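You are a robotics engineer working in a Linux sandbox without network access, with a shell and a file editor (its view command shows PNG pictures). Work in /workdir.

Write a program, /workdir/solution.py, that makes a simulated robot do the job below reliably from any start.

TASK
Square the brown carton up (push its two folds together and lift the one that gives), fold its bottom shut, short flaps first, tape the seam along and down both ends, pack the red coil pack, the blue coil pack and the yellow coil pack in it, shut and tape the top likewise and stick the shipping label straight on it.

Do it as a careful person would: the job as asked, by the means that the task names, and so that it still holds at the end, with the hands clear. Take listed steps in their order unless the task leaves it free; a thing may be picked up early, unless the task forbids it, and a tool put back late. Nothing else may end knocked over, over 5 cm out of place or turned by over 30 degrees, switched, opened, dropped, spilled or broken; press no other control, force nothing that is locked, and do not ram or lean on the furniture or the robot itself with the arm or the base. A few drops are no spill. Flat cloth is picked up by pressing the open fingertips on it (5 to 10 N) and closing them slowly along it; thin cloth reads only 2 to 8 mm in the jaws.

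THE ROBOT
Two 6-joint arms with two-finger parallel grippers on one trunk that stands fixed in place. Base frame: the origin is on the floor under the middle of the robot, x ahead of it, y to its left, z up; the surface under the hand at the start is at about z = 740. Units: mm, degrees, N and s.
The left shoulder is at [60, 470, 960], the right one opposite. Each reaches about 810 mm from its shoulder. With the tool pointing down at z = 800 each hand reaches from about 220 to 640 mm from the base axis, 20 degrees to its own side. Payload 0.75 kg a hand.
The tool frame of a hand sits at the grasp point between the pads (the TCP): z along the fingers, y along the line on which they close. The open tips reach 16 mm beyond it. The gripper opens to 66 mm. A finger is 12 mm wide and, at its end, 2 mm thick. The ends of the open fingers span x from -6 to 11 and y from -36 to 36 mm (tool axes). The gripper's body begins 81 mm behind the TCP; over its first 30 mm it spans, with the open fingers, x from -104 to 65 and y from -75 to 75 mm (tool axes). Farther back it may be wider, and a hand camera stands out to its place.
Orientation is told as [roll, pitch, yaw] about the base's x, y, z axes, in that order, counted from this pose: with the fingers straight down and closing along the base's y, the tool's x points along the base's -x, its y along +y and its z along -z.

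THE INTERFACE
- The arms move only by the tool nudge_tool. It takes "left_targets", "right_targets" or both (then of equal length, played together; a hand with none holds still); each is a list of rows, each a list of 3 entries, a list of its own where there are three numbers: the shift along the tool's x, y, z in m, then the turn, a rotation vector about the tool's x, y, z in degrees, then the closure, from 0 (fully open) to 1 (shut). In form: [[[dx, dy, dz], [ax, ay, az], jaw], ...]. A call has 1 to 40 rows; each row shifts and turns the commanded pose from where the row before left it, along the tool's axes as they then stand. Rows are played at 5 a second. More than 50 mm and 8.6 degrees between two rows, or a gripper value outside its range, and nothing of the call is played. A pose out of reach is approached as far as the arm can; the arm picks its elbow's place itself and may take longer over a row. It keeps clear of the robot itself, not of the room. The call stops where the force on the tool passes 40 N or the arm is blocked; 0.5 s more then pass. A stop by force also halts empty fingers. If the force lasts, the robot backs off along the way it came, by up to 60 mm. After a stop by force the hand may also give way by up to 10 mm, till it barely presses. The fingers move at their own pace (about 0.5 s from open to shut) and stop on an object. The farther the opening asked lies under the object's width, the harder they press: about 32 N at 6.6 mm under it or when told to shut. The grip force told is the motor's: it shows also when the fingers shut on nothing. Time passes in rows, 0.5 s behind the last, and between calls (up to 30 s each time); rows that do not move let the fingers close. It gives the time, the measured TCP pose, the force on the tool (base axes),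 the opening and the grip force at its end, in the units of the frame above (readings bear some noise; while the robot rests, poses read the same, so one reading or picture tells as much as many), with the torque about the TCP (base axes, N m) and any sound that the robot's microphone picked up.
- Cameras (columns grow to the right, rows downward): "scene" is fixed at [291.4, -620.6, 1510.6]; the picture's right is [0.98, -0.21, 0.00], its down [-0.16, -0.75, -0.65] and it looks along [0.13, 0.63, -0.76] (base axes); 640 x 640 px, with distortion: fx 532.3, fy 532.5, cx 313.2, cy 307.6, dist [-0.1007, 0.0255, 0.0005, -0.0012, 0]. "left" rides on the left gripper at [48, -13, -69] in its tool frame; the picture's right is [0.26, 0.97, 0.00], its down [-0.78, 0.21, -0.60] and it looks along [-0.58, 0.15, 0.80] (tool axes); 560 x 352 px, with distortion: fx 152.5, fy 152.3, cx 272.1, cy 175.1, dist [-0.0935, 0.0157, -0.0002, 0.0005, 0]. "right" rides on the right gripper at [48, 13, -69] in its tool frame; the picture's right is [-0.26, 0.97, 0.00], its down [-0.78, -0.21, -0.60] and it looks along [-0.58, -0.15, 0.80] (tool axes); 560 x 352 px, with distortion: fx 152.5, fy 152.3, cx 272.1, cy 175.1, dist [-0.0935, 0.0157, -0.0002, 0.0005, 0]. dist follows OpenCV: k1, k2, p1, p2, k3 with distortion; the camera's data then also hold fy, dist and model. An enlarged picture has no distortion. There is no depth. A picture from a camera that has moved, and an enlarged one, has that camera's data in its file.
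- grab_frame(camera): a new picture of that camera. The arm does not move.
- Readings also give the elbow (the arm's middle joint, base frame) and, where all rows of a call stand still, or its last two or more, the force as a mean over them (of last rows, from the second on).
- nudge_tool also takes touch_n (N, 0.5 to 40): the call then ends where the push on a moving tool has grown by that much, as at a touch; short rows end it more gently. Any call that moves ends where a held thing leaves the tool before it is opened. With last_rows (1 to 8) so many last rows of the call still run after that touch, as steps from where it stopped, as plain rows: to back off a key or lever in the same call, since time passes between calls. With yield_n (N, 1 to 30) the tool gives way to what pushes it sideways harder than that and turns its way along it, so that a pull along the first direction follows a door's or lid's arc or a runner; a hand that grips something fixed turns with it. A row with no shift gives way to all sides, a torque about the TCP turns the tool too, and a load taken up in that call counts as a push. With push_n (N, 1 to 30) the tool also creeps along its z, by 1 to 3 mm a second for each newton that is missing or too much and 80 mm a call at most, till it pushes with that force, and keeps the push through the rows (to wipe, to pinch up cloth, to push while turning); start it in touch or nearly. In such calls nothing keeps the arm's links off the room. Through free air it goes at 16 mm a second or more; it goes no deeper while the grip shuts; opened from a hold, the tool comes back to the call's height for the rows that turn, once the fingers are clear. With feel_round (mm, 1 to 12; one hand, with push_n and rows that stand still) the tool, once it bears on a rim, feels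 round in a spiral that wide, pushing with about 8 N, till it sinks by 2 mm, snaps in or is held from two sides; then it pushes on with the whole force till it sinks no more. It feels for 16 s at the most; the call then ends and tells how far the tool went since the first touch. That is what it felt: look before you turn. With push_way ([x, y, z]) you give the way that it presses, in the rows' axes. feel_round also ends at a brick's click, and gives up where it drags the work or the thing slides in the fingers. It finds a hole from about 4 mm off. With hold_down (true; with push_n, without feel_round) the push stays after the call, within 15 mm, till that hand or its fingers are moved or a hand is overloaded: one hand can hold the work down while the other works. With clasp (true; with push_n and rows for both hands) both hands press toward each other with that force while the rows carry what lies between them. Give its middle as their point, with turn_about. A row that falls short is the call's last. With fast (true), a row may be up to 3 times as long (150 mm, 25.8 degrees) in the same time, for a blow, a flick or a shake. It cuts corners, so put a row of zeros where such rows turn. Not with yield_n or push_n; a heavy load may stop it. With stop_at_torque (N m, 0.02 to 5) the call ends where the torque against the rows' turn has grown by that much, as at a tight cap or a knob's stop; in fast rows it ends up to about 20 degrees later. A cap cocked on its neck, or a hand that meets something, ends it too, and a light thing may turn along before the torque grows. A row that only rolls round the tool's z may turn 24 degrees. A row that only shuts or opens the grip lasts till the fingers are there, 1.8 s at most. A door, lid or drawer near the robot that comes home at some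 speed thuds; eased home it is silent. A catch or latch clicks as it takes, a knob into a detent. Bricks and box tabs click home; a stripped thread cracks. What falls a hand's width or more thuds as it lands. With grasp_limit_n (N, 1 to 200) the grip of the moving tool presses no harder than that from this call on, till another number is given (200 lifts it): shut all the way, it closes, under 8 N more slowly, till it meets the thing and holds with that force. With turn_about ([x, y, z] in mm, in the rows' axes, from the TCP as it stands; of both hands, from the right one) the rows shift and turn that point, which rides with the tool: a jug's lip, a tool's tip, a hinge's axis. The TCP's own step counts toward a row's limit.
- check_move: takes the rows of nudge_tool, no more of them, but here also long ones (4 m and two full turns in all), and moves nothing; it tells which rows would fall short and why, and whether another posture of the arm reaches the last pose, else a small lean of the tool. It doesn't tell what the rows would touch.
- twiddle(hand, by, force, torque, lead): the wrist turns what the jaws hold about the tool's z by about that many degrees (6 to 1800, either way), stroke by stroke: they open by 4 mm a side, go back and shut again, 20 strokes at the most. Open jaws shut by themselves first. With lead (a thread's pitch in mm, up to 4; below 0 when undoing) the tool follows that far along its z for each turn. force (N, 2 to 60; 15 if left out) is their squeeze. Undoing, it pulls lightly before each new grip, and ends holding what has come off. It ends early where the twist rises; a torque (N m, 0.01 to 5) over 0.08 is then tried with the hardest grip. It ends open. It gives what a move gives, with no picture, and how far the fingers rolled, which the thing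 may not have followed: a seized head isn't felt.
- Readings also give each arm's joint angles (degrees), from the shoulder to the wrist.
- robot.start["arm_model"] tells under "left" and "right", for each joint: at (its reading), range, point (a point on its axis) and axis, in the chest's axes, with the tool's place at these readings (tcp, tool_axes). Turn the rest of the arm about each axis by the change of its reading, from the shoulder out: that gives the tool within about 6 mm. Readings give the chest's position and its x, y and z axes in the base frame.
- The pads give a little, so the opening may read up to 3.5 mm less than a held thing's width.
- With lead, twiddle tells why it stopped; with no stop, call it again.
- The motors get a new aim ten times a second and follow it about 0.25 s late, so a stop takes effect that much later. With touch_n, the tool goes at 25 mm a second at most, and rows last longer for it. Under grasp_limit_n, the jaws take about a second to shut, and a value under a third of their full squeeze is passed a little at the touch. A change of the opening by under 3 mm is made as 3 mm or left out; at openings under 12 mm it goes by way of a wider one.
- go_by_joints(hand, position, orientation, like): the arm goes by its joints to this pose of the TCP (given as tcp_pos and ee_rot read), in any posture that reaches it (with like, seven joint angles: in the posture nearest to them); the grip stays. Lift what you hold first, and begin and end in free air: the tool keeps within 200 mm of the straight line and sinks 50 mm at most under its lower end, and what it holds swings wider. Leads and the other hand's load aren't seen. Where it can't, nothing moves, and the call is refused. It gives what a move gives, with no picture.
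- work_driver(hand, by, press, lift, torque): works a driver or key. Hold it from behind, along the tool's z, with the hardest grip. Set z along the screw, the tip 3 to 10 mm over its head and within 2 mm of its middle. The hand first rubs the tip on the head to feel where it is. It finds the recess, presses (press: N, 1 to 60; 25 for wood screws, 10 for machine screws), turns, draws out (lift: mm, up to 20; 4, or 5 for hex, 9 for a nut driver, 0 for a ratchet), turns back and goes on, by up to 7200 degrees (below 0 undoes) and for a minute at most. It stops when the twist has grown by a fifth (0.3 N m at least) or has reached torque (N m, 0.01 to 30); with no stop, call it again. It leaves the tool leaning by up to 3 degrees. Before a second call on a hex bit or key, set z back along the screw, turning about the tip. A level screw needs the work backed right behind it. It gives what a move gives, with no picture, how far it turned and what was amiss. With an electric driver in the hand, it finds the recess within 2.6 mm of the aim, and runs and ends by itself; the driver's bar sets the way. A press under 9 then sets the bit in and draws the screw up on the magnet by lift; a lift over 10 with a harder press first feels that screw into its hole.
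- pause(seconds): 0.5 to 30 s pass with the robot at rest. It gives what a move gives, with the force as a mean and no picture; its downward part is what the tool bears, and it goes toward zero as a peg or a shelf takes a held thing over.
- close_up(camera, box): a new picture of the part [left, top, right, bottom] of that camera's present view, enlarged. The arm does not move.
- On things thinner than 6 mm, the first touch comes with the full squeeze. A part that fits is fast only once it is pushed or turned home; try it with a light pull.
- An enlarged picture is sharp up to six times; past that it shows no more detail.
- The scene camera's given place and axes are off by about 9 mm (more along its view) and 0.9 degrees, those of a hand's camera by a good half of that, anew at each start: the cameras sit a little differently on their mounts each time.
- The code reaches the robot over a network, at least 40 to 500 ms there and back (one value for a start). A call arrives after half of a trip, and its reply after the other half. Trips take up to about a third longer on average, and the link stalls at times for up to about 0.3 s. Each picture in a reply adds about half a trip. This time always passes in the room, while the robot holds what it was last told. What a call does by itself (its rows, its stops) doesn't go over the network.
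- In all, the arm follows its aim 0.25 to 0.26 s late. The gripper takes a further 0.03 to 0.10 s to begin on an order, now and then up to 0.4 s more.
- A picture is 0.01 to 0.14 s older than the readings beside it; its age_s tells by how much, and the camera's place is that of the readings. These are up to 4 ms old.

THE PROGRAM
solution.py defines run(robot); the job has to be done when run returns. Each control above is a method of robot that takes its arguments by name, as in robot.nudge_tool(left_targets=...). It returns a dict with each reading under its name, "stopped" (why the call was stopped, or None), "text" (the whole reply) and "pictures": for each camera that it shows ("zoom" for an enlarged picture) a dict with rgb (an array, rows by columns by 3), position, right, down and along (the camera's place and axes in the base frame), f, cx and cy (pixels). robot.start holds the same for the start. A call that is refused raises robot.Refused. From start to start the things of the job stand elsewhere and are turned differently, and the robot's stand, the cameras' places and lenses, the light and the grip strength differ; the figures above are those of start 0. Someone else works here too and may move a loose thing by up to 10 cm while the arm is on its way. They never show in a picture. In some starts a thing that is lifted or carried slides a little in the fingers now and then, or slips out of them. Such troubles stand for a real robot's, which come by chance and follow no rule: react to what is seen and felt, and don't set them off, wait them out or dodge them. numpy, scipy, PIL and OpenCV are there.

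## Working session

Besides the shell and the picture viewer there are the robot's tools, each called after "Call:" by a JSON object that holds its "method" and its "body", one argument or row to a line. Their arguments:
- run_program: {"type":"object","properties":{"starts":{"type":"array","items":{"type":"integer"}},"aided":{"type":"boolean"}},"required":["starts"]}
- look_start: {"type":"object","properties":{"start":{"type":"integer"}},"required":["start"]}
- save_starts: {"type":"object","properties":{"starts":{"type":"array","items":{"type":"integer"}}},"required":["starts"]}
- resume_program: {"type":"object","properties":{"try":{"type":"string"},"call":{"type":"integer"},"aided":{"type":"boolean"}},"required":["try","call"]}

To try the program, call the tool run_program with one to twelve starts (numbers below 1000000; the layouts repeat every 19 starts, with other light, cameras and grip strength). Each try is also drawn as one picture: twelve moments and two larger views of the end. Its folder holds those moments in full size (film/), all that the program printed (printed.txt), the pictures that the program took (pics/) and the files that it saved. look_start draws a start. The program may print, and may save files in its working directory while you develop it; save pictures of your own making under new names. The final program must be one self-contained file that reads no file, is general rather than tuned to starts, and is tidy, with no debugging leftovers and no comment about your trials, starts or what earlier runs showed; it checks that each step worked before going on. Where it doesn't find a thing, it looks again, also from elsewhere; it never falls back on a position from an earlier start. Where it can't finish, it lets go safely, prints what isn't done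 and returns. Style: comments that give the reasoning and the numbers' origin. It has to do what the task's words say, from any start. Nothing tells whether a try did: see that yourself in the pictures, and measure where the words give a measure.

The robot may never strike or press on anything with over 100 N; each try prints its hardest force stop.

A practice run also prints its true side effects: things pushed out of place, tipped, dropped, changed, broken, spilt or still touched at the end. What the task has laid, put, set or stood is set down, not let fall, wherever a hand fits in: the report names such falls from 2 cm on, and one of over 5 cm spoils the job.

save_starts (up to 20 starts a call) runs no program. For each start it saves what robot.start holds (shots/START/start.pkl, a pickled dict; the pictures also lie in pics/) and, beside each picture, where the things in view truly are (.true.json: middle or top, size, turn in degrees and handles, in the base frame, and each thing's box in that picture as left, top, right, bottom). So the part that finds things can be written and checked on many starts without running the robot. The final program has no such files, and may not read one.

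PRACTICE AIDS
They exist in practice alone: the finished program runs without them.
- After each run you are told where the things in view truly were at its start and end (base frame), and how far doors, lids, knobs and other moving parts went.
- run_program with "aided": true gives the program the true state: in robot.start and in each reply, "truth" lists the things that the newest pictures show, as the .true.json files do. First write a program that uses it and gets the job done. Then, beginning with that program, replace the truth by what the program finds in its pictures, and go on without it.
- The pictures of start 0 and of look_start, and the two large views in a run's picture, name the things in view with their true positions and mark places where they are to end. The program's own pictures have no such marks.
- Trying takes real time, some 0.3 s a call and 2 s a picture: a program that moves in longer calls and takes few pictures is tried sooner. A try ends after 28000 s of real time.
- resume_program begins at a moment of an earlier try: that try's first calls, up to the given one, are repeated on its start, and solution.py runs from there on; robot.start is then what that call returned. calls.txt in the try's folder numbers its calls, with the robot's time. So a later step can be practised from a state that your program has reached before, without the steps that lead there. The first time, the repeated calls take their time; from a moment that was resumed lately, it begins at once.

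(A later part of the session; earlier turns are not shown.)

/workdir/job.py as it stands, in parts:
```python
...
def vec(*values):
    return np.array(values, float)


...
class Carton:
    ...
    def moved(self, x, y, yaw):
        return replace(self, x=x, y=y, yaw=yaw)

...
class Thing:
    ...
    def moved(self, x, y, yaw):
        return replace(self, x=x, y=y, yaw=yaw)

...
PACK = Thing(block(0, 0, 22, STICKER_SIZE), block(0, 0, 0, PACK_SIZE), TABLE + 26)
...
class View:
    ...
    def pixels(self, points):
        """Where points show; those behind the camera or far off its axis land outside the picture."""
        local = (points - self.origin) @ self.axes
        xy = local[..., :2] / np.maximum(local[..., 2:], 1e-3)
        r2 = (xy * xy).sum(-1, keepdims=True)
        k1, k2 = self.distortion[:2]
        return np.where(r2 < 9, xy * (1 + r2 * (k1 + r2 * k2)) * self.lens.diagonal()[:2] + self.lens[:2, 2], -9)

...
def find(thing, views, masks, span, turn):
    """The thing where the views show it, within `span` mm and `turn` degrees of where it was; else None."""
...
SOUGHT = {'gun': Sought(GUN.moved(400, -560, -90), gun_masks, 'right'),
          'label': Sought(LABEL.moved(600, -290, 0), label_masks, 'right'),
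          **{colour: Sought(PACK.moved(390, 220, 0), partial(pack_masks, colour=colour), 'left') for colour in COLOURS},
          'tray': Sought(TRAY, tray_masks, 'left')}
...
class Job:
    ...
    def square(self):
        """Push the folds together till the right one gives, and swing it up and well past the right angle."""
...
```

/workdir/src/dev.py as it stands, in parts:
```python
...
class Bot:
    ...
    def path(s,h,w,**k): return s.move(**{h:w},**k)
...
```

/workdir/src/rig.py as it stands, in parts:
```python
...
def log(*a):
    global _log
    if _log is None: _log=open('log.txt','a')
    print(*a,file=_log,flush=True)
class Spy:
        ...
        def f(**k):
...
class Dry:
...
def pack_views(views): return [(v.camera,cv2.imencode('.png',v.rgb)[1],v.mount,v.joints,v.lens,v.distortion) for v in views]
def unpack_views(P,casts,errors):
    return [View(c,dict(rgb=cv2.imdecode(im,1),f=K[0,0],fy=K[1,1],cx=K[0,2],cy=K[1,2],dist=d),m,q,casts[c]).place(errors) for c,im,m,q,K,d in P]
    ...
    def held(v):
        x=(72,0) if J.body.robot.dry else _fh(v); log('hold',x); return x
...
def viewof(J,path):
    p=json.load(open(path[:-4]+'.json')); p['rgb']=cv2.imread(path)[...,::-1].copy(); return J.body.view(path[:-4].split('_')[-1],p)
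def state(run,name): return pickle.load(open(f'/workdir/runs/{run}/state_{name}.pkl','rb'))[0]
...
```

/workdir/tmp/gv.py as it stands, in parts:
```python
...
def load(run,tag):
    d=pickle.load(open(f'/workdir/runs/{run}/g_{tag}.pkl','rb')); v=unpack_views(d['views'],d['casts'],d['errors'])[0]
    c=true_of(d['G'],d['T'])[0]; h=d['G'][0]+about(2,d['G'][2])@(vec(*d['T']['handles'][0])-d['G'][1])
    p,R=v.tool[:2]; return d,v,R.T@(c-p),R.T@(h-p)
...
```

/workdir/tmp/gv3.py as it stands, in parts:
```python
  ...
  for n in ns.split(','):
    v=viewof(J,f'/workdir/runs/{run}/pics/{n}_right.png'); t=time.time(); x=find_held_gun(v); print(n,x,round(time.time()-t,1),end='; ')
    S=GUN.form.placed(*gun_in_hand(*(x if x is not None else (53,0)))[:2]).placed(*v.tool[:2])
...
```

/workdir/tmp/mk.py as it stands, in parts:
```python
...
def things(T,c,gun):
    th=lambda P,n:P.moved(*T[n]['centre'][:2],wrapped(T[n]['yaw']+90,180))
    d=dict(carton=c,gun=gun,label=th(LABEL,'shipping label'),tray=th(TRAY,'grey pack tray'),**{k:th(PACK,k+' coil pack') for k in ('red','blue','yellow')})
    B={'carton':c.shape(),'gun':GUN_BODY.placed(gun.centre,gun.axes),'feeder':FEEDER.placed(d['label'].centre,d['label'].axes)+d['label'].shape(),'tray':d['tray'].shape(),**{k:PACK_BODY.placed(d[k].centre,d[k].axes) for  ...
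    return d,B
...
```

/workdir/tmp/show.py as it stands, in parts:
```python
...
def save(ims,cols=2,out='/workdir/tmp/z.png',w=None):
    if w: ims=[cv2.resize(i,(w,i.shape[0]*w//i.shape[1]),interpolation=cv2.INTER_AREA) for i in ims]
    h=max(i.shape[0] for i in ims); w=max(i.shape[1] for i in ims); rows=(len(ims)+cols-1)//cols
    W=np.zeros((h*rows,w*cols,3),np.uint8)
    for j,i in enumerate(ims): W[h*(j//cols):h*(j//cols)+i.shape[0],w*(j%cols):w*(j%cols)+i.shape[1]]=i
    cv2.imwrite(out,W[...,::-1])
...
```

View /workdir/tmp/z.png

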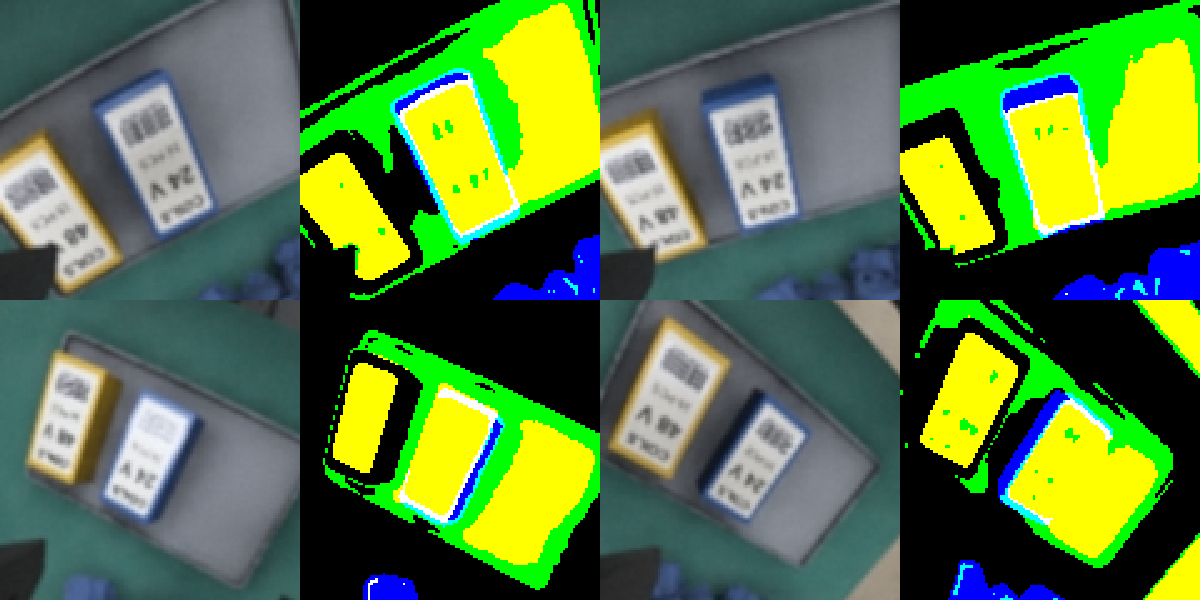

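```bash
cd /workdir; cat > tmp/packset.py <<'P'
"""collect all looks at packs: tmp/packset.pkl"""
import sys,re; sys.path.insert(0,'/workdir/src')
from rig import *
def picmap(d):
    calls=[int(l.split()[0]) for l in open(d+'/calls.txt') if l.split()[3:4] in(['grab_frame'],['close_up'])]
    pics=sorted((p for p in glob.glob(d+'/pics/*.png') if not os.path.basename(p).startswith('000')),key=lambda p:int(os.path.basename(p).split('_')[0]))
    assert len(calls)==len(pics),(d,len(calls),len(pics)); return dict(zip(calls,pics))
if __name__=='__main__':
    out=[]
    for d in sorted(glob.glob('/workdir/runs/09[39]*')+glob.glob('/workdir/runs/10[5-9]*')+glob.glob('/workdir/runs/1[1-9]*')):
        if not os.path.exists(d+'/state_s9.pkl') or not os.path.exists(d+'/state_s1.pkl'): continue
        try: M=picmap(d)
        except AssertionError as e: print(e); continue
        J=state(d[14:],'s9'); F=[m for l in open(d+'/log.txt') for m in [re.match(r'\[(\d+)\] find (\w+) coil pack (\d+) (None|\((.*?)\))',l)] if m]
        for i,m in enumerate(F):
            n,col=int(m[1]),m[2]; good=next((g for g in F[i:] if g[2]==col and g[5]),None)
            pose=[float(x) for x in good[5].split(',')] if good else (J.things[col].x,J.things[col].y,J.things[col].yaw)
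            if n not in M: continue
            v=viewof(J,M[n]); out.append((d[14:],n,col,int(m[3]),m[5] is not None,pose,pack_views([v]),J.body.casts,J.body.errors))
    pickle.dump(out,open('/workdir/tmp/packset.pkl','wb')); print(len(out),sum(not o[4] for o in out))
P
python3 tmp/packset.py
cat > tmp/packtest.py <<'P'
import sys; sys.path.insert(0,'/workdir/src')
from rig import *
S=pickle.load(open('/workdir/tmp/packset.pkl','rb')); ims=[]; E=[]; bad=[]
for d,n,col,span,ok,pose,P,casts,errors in S:
    if '1012' in d and n>400: continue
    v=unpack_views(P,casts,errors)[0]; t=PACK.moved(*pose); f=find(t.moved(t.x+3,t.y-3,t.yaw+2),[v],SOUGHT[col].masks,8 if span==8 else 40,6 if span==8 else 20)
    e=None if f is None else vec(f.x-t.x,f.y-t.y,f.yaw-t.yaw)
    if e is not None: E.append(e)
    if e is None or np.abs(e).max()>4:
        bad.append(f'{d[9:]}:{n}{col[0]}{span}{"" if ok else "*"}{"" if e is None else e.round()}'); u=v.pixels(t.centre).astype(int); m=SOUGHT[col].masks(v)[0]; im=v.rgb.copy(); im[m&~ndimage.binary_erosion(m)]=(255,0,255)
        if len(bad)%max(1,int(sys.argv[1]))==0: ims.append(cv2.resize(np.pad(im,((70,70),(70,70),(0,0)))[u[1]:u[1]+140,u[0]:u[0]+140],(200,200),interpolation=cv2.INTER_LINEAR))
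print(len(bad),'of',len(S),*bad,'\nrms',np.sqrt(np.mean(np.square(E),0)))
if ims: save(ims[:18],6)
P
python3 tmp/packtest.py 2
```

```text
270 59
89 of 270 1:395r8[ 19. -16.  -1.] 1:406r130* 1:408r200[  1. -23.  -3.] 1:438b8[ 12. -19.  -2.] 1:449b130* 1:451b200[  2. -23.  -2.] 1:481y8[  8. -20.  -2.] 1:492y130* 1:494y200[  1. -23.  -2.] 7:450r130* 0:371r8[-11.   9.   1.] 0:382r130[-24. -19.   1.] 0:412b8[-6. 11.  1.] 0:423b130[-25. -19.   1.] 0:453y8[-3. 11.  1.] 0:475y8[-6. 12.  1.] 0:486y130* 102:495r130 3:397r130* 3:440b130* 3:467y130[ 0.  3. -6.] 3:483y130* 310:375r130* 310:418b130* 310:420b200[-4.  0.  0.] 310:461y130* 310:463y200[-4. -1. -2.] 1009:449r130* 1009:476b130* 1009:478b200* 1009:480b200* 1009:503b130* 1009:505b200* 1009:512b8[21. -7. -1.] 1009:523b130* 1009:566y130* 1015:412r130* 1015:414r200[-4. -0.  0.] 1015:455b130* 1017:353r130* 1017:382b130* 1017:384b200[ 13. -13.  -1.] 1017:389b8[ 6. -9. -1.] 1017:400b130* 1017:427y130[15. -9. -0.] 1017:432y8[ 8. -8. -1.] 1017:443y130* 1018:403y130[-24.  21.  -2.] 1019:340r130* 1019:406b130* 1020:405r130[-2. -6.  0.] 1020:412r8[-4. -1. -0.] 1020:437b8[-4. 11.  0.] 1020:448b130[-2. -6.  0.] 1020:478y8[-3. 11.  1.] 1020:489y130* 1021:468r130[-20.  26.   3.] 1021:509b130[-24.  28.   1.] 1021:550y130[-20.  26.   1.] 1022:384r130[ -2. -11.  -1.] 1022:409b130* 1022:411b200* 1022:413b200* 1022:415b200* 1022:427b130* 1022:429b200* 1022:431b200* 1022:433b200* 1022:445b130* 1022:447b200* 1022:449b200* 1022:451b200* 1022:463b130* 1022:465b200* 1022:467b200* 1022:469b200* 1022:481b130* 1022:483b200* 1022:485b200* 1022:487b200* 1023:380r130* 1023:423b130* 1024:432b8[ 2. -5. -1.] 1025:410r130* 1025:439b130[ 23. -24.  -0.] 1025:444b8[  9. -19.  -2.] 1025:455b130* 1025:487y8[  5. -20.  -2.] 1025:498y130*[-23.  -3.   1.] 
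rms [5.7 6.5 0.9]
```

View /workdir/tmp/z.png

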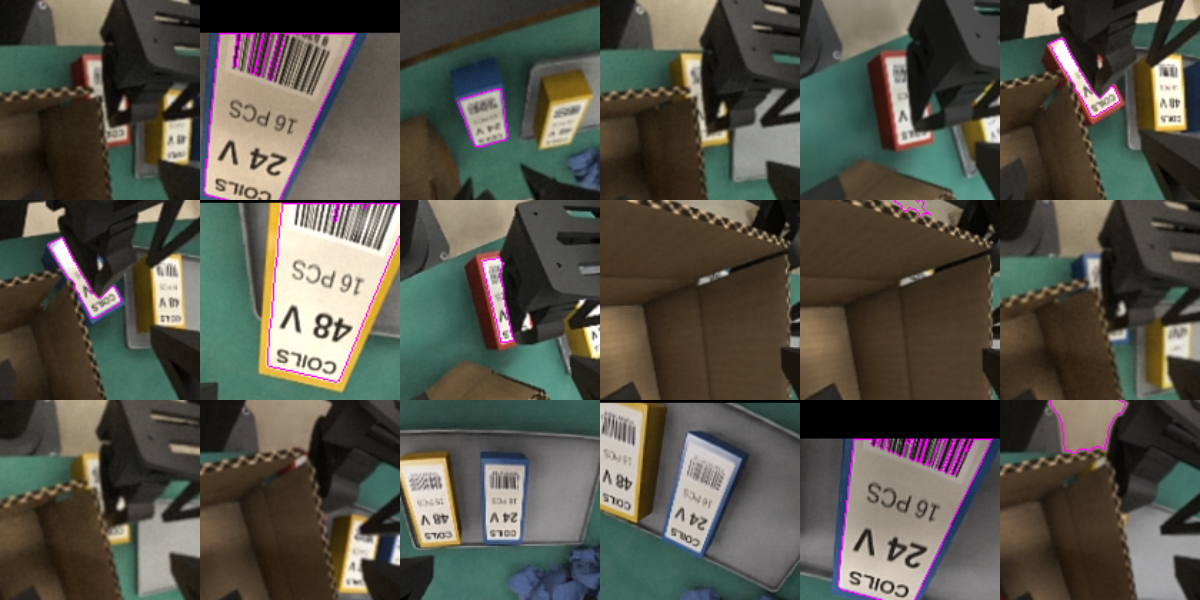

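```bash
cd /workdir; cat > tmp/held.py <<'P'
"""collect pictures of packs held above their slots"""
import sys,re; sys.path.insert(0,'/workdir/src'); sys.path.insert(0,'/workdir/tmp')
from rig import *
from packset import picmap
out=[]
for d in sorted(glob.glob('/workdir/runs/09[39]*')+glob.glob('/workdir/runs/105*')):
    if not os.path.exists(d+'/state_s9.pkl') or not os.path.exists(d+'/state_s1.pkl'): continue
    M=picmap(d); J=state(d[14:],'s9')
    for l in open(d+'/log.txt'):
        m=re.match(r'\[(\d+)\] find (\w+) coil pack 8 ',l)
        if m and M[int(m[1])].endswith('right.png'):
            n=min(k for k in M if k>int(m[1]))
            if M[n].endswith('right.png') and M.get(n+1,'').endswith('scene.png'): out.append((d[18:],n,m[2],pack_views([viewof(J,M[n])]),J.body.casts,J.body.errors))
pickle.dump(out,open('/workdir/tmp/held.pkl','wb')); print(len(out))
ims=[]
for d,n,col,P,casts,errors in out:
    if d[5:] in ('1020','1012','0','1009','1025') :
        v=unpack_views(P,casts,errors)[0]; im=cv2.resize(v.rgb[:260,100:450],(280,208),interpolation=cv2.INTER_AREA); cv2.putText(im,f'{d} {n}',(2,200),0,.5,(255,0,255),1); ims.append(im)
save(ims[:16],4)
P
python3 tmp/held.py; grep -n "def miss" -A22 parts/10_geometry.py
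```

```text
50
123:    def miss(self, origins, directions):
124-        """By how much each line misses the shape: 0 on its outline, below 0 within it.
125-
126-        A line and a box can be parted only along the line's cross product with an edge of the box.
127-        """
128-        d = directions @ self.axes
129-        moment = np.abs(np.cross((origins - self.centres[:, None]) @ self.axes, d))
130-        d, half = np.abs(d), self.halves[:, None]
131-        j, k = [1, 2, 0], [2, 0, 1]
132-        gaps = (moment - half[..., j] * d[..., k] - half[..., k] * d[..., j]) / (np.hypot(d[..., j], d[..., k]) + 1e-9)
133-        return gaps.max(2).min(0)
134-
135-    def samples(self, spacing):
136-        """Points spread through the shape."""
137-        points = []
138-        for centre, axes, half in zip(self.centres, self.axes, self.halves):
139-            ticks = [np.linspace(-h, h, 2 * n + 1)[1::2] for h in half for n in [math.ceil(2 * h / spacing)]]
140-            points.append(centre + np.array(list(itertools.product(*ticks))) @ axes.T)
141-        return np.concatenate(points)
142-
143-
```

View /workdir/tmp/z.png

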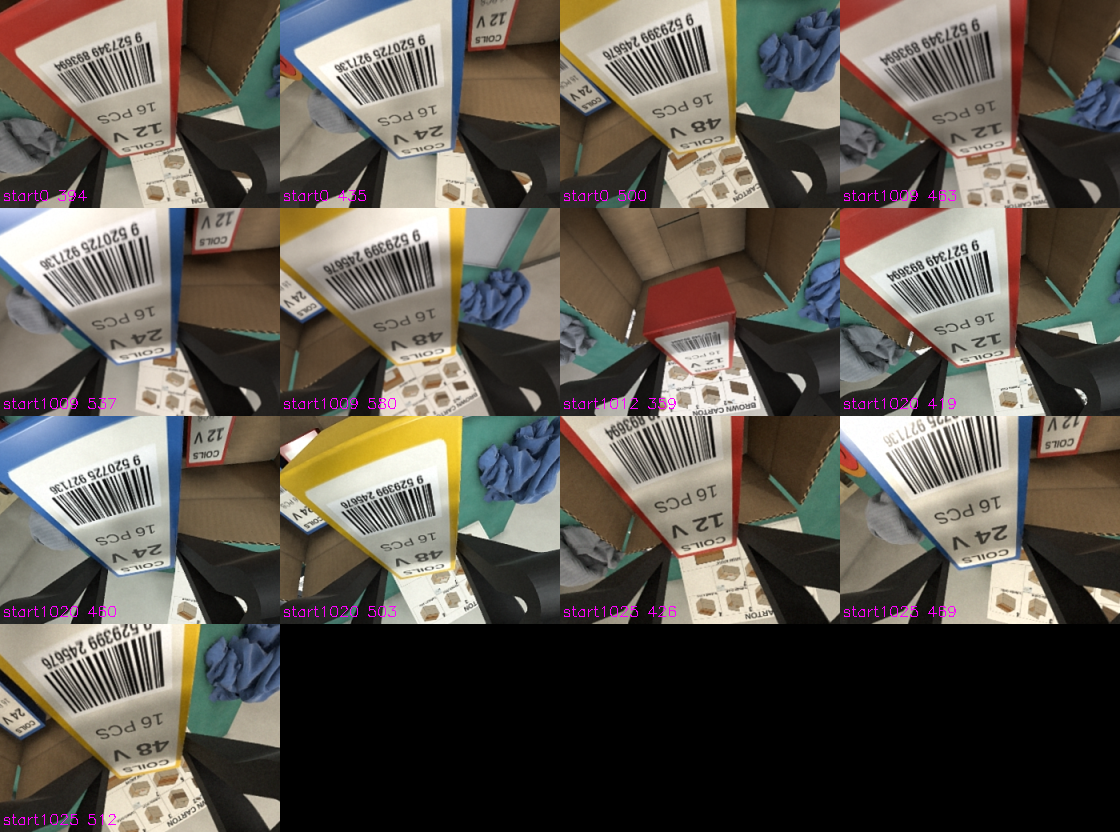

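```bash
cd /workdir && ls && wc -l parts/*.py && cat build.sh
```

```text
__pycache__
brief.sh
build.sh
dry.py
dryall.sh
film.sh
job.py
last.sh
parts
pics
runs
shots
solution.py
src
start0
tmp
tools.py
   143 parts/10_geometry.py
   128 parts/20_arm.py
   138 parts/30_shapes.py
   300 parts/40_seeing.py
   124 parts/50_room.py
   310 parts/60_motion.py
   385 parts/70_poses.py
    87 parts/75_roller.py
   677 parts/80_job.py
  2292 total
#!/bin/bash
cd /workdir; cat parts/*.py > job.py; python3 -m pyflakes job.py 2>/dev/null; python3 -c "import job"
```

```bash
cd /workdir && cat parts/10_geometry.py parts/20_arm.py
```

```text
"""Build a flat carton up, pack three coil packs in it, tape it shut and label it.

Units are mm, degrees, N and s, in the robot's base frame. The file runs from the general to the
particular: geometry, the arms' kinematics, the shapes of the things, seeing, keeping clear of
things, moving, the hands' poses for each step, and the job itself.
"""
import contextlib
import copy
import itertools
import math
from collections import namedtuple
from dataclasses import dataclass, replace
from functools import partial

import cv2
import numpy as np
from scipy import ndimage
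from scipy.optimize import nnls
from scipy.sparse.csgraph import dijkstra
from scipy.spatial.transform import Rotation


class Trouble(Exception):
    """A step did not go as meant; it may be tried again."""


# ---------------------------------------------------------------------------------- geometry

X, Y, Z = np.eye(3)
TABLE = 740.0


def vec(*values):
    return np.array(values, float)


def unit(v):
    return v / np.linalg.norm(v, axis=-1, keepdims=True)


def sin(deg):
    return np.sin(np.radians(deg))


def cos(deg):
    return np.cos(np.radians(deg))


def heading(deg):
    return vec(cos(deg), sin(deg), 0)


def bearing(v):
    return math.degrees(math.atan2(v[1], v[0]))


def wrapped(deg, period=360):
    return (deg + period / 2) % period - period / 2


def leftward(v):
    """The level direction a quarter turn to the left of v."""
    return vec(-v[1], v[0], 0)


def at_height(p, z):
    return vec(p[0], p[1], z)


def columns(*axes):
    return np.stack(axes, -1)


def turned(rotation_vector):
    return Rotation.from_rotvec(np.radians(rotation_vector)).as_matrix()


def turn_of(R):
    return np.degrees(Rotation.from_matrix(R).as_rotvec())


def about(axis, deg):
    """Rotation matrices about coordinate axis 0, 1 or 2, for any array of angles."""
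    i, j = (axis + 1) % 3, (axis + 2) % 3
    R = np.zeros(np.shape(deg) + (3, 3))
    R[..., axis, axis] = 1
    R[..., i, i] = R[..., j, j] = cos(deg)
    R[..., j, i] = sin(deg)
    R[..., i, j] = -R[..., j, i]
    return R


def tool_frame(z, x):
    """Tool axes with the fingers along z and the camera side as near to x as may be."""
    z = unit(z)
    x = unit(x - z * (z @ x))
    return columns(x, vec(z[1] * x[2] - z[2] * x[1], z[2] * x[0] - z[0] * x[2], z[0] * x[1] - z[1] * x[0]), z)


class Boxes:
    """A shape as a union of turned boxes, each given as (centre, axes, size)."""

    def __init__(self, boxes=()):
        self.boxes = list(boxes)
        self.centres = np.array([b[0] for b in self.boxes], float).reshape(-1, 3)
        self.axes = np.array([b[1] for b in self.boxes], float).reshape(-1, 3, 3)
        self.halves = np.array([b[2] for b in self.boxes], float).reshape(-1, 3) / 2

    def __add__(self, other):
        return Boxes(self.boxes + other.boxes)

    def placed(self, p, R):
        return Boxes((p + R @ c, R @ A, size) for c, A, size in self.boxes)

    def distance(self, points):
        """Signed distance of points from the shape."""
        nearest = np.full(points.shape[:-1], np.inf)
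        for centre, axes, half in zip(self.centres, self.axes, self.halves):
            out = np.abs((points - centre) @ axes) - half
            nearest = np.minimum(nearest, np.sqrt((np.maximum(out, 0) ** 2).sum(-1)) + np.minimum(out.max(-1), 0))
        return nearest

    def miss(self, origins, directions):
        """By how much each line misses the shape: 0 on its outline, below 0 within it.

        A line and a box can be parted only along the line's cross product with an edge of the box.
        """
        d = directions @ self.axes
        moment = np.abs(np.cross((origins - self.centres[:, None]) @ self.axes, d))
        d, half = np.abs(d), self.halves[:, None]
        j, k = [1, 2, 0], [2, 0, 1]
        gaps = (moment - half[..., j] * d[..., k] - half[..., k] * d[..., j]) / (np.hypot(d[..., j], d[..., k]) + 1e-9)
        return gaps.max(2).min(0)

    def samples(self, spacing):
        """Points spread through the shape."""
        points = []
        for centre, axes, half in zip(self.centres, self.axes, self.halves):
            ticks = [np.linspace(-h, h, 2 * n + 1)[1::2] for h in half for n in [math.ceil(2 * h / spacing)]]
            points.append(centre + np.array(list(itertools.product(*ticks))) @ axes.T)
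        return np.concatenate(points)


# -------------------------------------------------------------------------------- kinematics

HANDS = ('left', 'right')
SIDE = {'left': -1, 'right': 1}
# Link lengths and joint ranges as robot.start['arm_model'] gives them. The elbow sits 11.25 degrees
# off the upper arm's line. The model's third joint is a dummy and is left out.
SHOULDER = {'left': vec(60, 470, 960), 'right': vec(60, -470, 960)}
UPPER_ARM, FOREARM, HAND, ELBOW_OFFSET = 305.9, 300.0, 199.7, 11.25
JOINT_RANGE = vec([-175, -104, 2, -175, -105, -175], [175, 70, 178, 175, 126, 175])
FINGERS_DOWN = np.diag([-1.0, 1.0, -1.0])      # the tool's axes at roll = pitch = yaw = 0
OPEN = 66.0
FINGERTIP = vec(2.5, 0, 16)                    # the middle between the fingers' ends, in tool axes

# A pose of the tool; `opening` None keeps the fingers as they are.
Pose = namedtuple('Pose', 'p R opening', defaults=[None])
Chain = namedtuple('Chain', 'p R elbow wrist axes')


def tip_pose(tip, R, opening=None):
    return Pose(tip - R @ FINGERTIP, R, opening)


def shifted(pose, by):
    return pose._replace(p=pose.p + by)


def between(a, b, t):
    return Pose(a.p + (b.p - a.p) * t, a.R @ turned(turn_of(a.R.T @ b.R) * t), b.opening)


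def forward(hand, q):
    """Tool pose, elbow, wrist and joint axes for any array of postures."""
    side = SIDE[hand]
    base = about(2, side * q[..., 0])
    elbow = SHOULDER[hand] + (base @ about(1, q[..., 1] + ELBOW_OFFSET))[..., 2] * UPPER_ARM
    fore = base @ about(1, q[..., 1] + q[..., 2])
    wrist = elbow + fore[..., 2] * FOREARM
    rolled = fore @ about(2, side * q[..., 3])
    R = rolled @ about(1, q[..., 4]) @ about(2, side * q[..., 5])
    axes = [side * base[..., 2], base[..., 1], base[..., 1], side * fore[..., 2], rolled[..., 1], side * R[..., 2]]
    return Chain(wrist + R[..., 2] * HAND, R, elbow, wrist, np.stack(axes, -2))


def inverse(hand, p, R):
    """Both elbow-up postures (wrist bent one way or the other) for any array of poses.

    A pose out of reach gives the stretched arm; `room_in_joints` tells.
    """
    side = SIDE[hand]
    w = p - R[..., 2] * HAND - SHOULDER[hand]
    span = np.linalg.norm(w, axis=-1)
    swing = np.degrees(np.arctan2(w[..., 1], w[..., 0]))
    slope = np.degrees(np.arctan2(np.hypot(w[..., 0], w[..., 1]), w[..., 2]))
    upper, lower = (np.degrees(np.arccos(np.clip((a * a + span * span - b * b) / (2 * a * span), -1, 1)))
                    for a, b in ((UPPER_ARM, FOREARM), (FOREARM, UPPER_ARM)))
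    M = np.swapaxes(about(2, swing) @ about(1, slope + lower), -1, -2) @ R
    postures = []
    for way in (1, -1):
        roll = np.degrees(np.arctan2(way * M[..., 1, 2], way * M[..., 0, 2]))
        bend = way * np.degrees(np.arccos(np.clip(M[..., 2, 2], -1, 1)))
        twist = np.degrees(np.arctan2(way * M[..., 2, 1], -way * M[..., 2, 0]))
        postures.append(np.stack([side * swing, slope - upper - ELBOW_OFFSET, upper + lower + ELBOW_OFFSET,
                                  side * roll, bend, side * twist], -1))
    return np.stack(postures)


def nearest_posture(hand, p, R, near):
    postures = inverse(hand, p, R)
    return postures[np.abs(postures - near).sum(-1).argmin()]


def true_pose(hand, joints, errors):
    """Where the tool is when the joints read so. `errors` are the six joints' zeros, then the shift
    and the turn of the whole arm on its stand."""
    p, R = forward(hand, joints + errors[:6])[:2]
    stand = turned(errors[9:])
    return Pose(SHOULDER[hand] + errors[6:9] + stand @ (p - SHOULDER[hand]), stand @ R)


def joints_for(hand, posture, errors):
    """What the joints read when the tool is where a flawless arm in this posture would have it."""
    p, R = forward(hand, posture)[:2]
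    back = turned(-errors[9:])
    return nearest_posture(hand, SHOULDER[hand] + back @ (p - SHOULDER[hand] - errors[6:9]), back @ R, posture) - errors[:6]


def room_in_joints(q):
    """Degrees to the nearest joint limit. An elbow within 30 degrees of straight counts as one:
    there the joints' friction reads as so much force that the robot stops itself."""
    return np.minimum(np.minimum(q - JOINT_RANGE[0], JOINT_RANGE[1] - q).min(-1), q[..., 2] - ELBOW_OFFSET - 30)


def joint_torques(hand, chain, point, force):
    """N m that the joints must give for the arm to exert `force` at `point`."""
    pivots = np.array([SHOULDER[hand]] * 2 + [chain.elbow] + [chain.wrist] * 3)
    return (chain.axes * np.cross((point - pivots) / 1000, force)).sum(1)


def own_weight_torques(hand, chain):
    """N m that carry the arm itself: three links of about 0.8 kg each."""
    links = ((2, SHOULDER[hand] + (chain.elbow - SHOULDER[hand]) * 0.7, 7.8),
             (3, chain.elbow + (chain.wrist - chain.elbow) * 0.55, 7.4),
             (6, chain.wrist + chain.R @ vec(-8, 0, 85), 7.8))
    return sum(joint_torques(hand, chain, centre, Z * weight) * (np.arange(6) < joints)
               for joints, centre, weight in links)


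def hand_balls(hand, opening):
    """Balls (x, y, z, radius in tool axes) that cover the hand: fingers, rail, motor, the camera
    on its +x side and the bracket on its -x side."""
    balls = [(0, 0, -103, 25), (0, 0, -140, 38), (0, 0, -190, 42), (50, 13 * SIDE[hand], -75, 21), (30, 0, -105, 20),
             (-60, 0, -150, 22), (-90, 0, -113, 23), (-110, 0, -135, 26)]
    for side in (-1, 1):
        y = opening / 2
        balls += [(2.5, side * (y + 1), 8, 9), (2.5, side * (y + 4), -12, 11), (0, side * (y + 8), -38, 15),
                  (0, side * (y + 12), -66, 18), (0, side * 59, -97, 18), (0, side * 32, -105, 22)]
    return vec(*balls)


def arm_balls(hand, q, tool_balls):
    """Centres and radii of balls over the arm and whatever rides on the tool, for any array of postures."""
    chain = forward(hand, q)
    on_tool = chain.p[..., None, :] + tool_balls[:, :3] @ np.swapaxes(chain.R, -1, -2)
    along = np.linspace(0, 0.8, 5)[:, None]
    on_forearm = chain.elbow[..., None, :] * (1 - along) + chain.wrist[..., None, :] * along
    return np.concatenate([on_tool, on_forearm], -2), np.r_[tool_balls[:, 3], [42] * len(along)]
```

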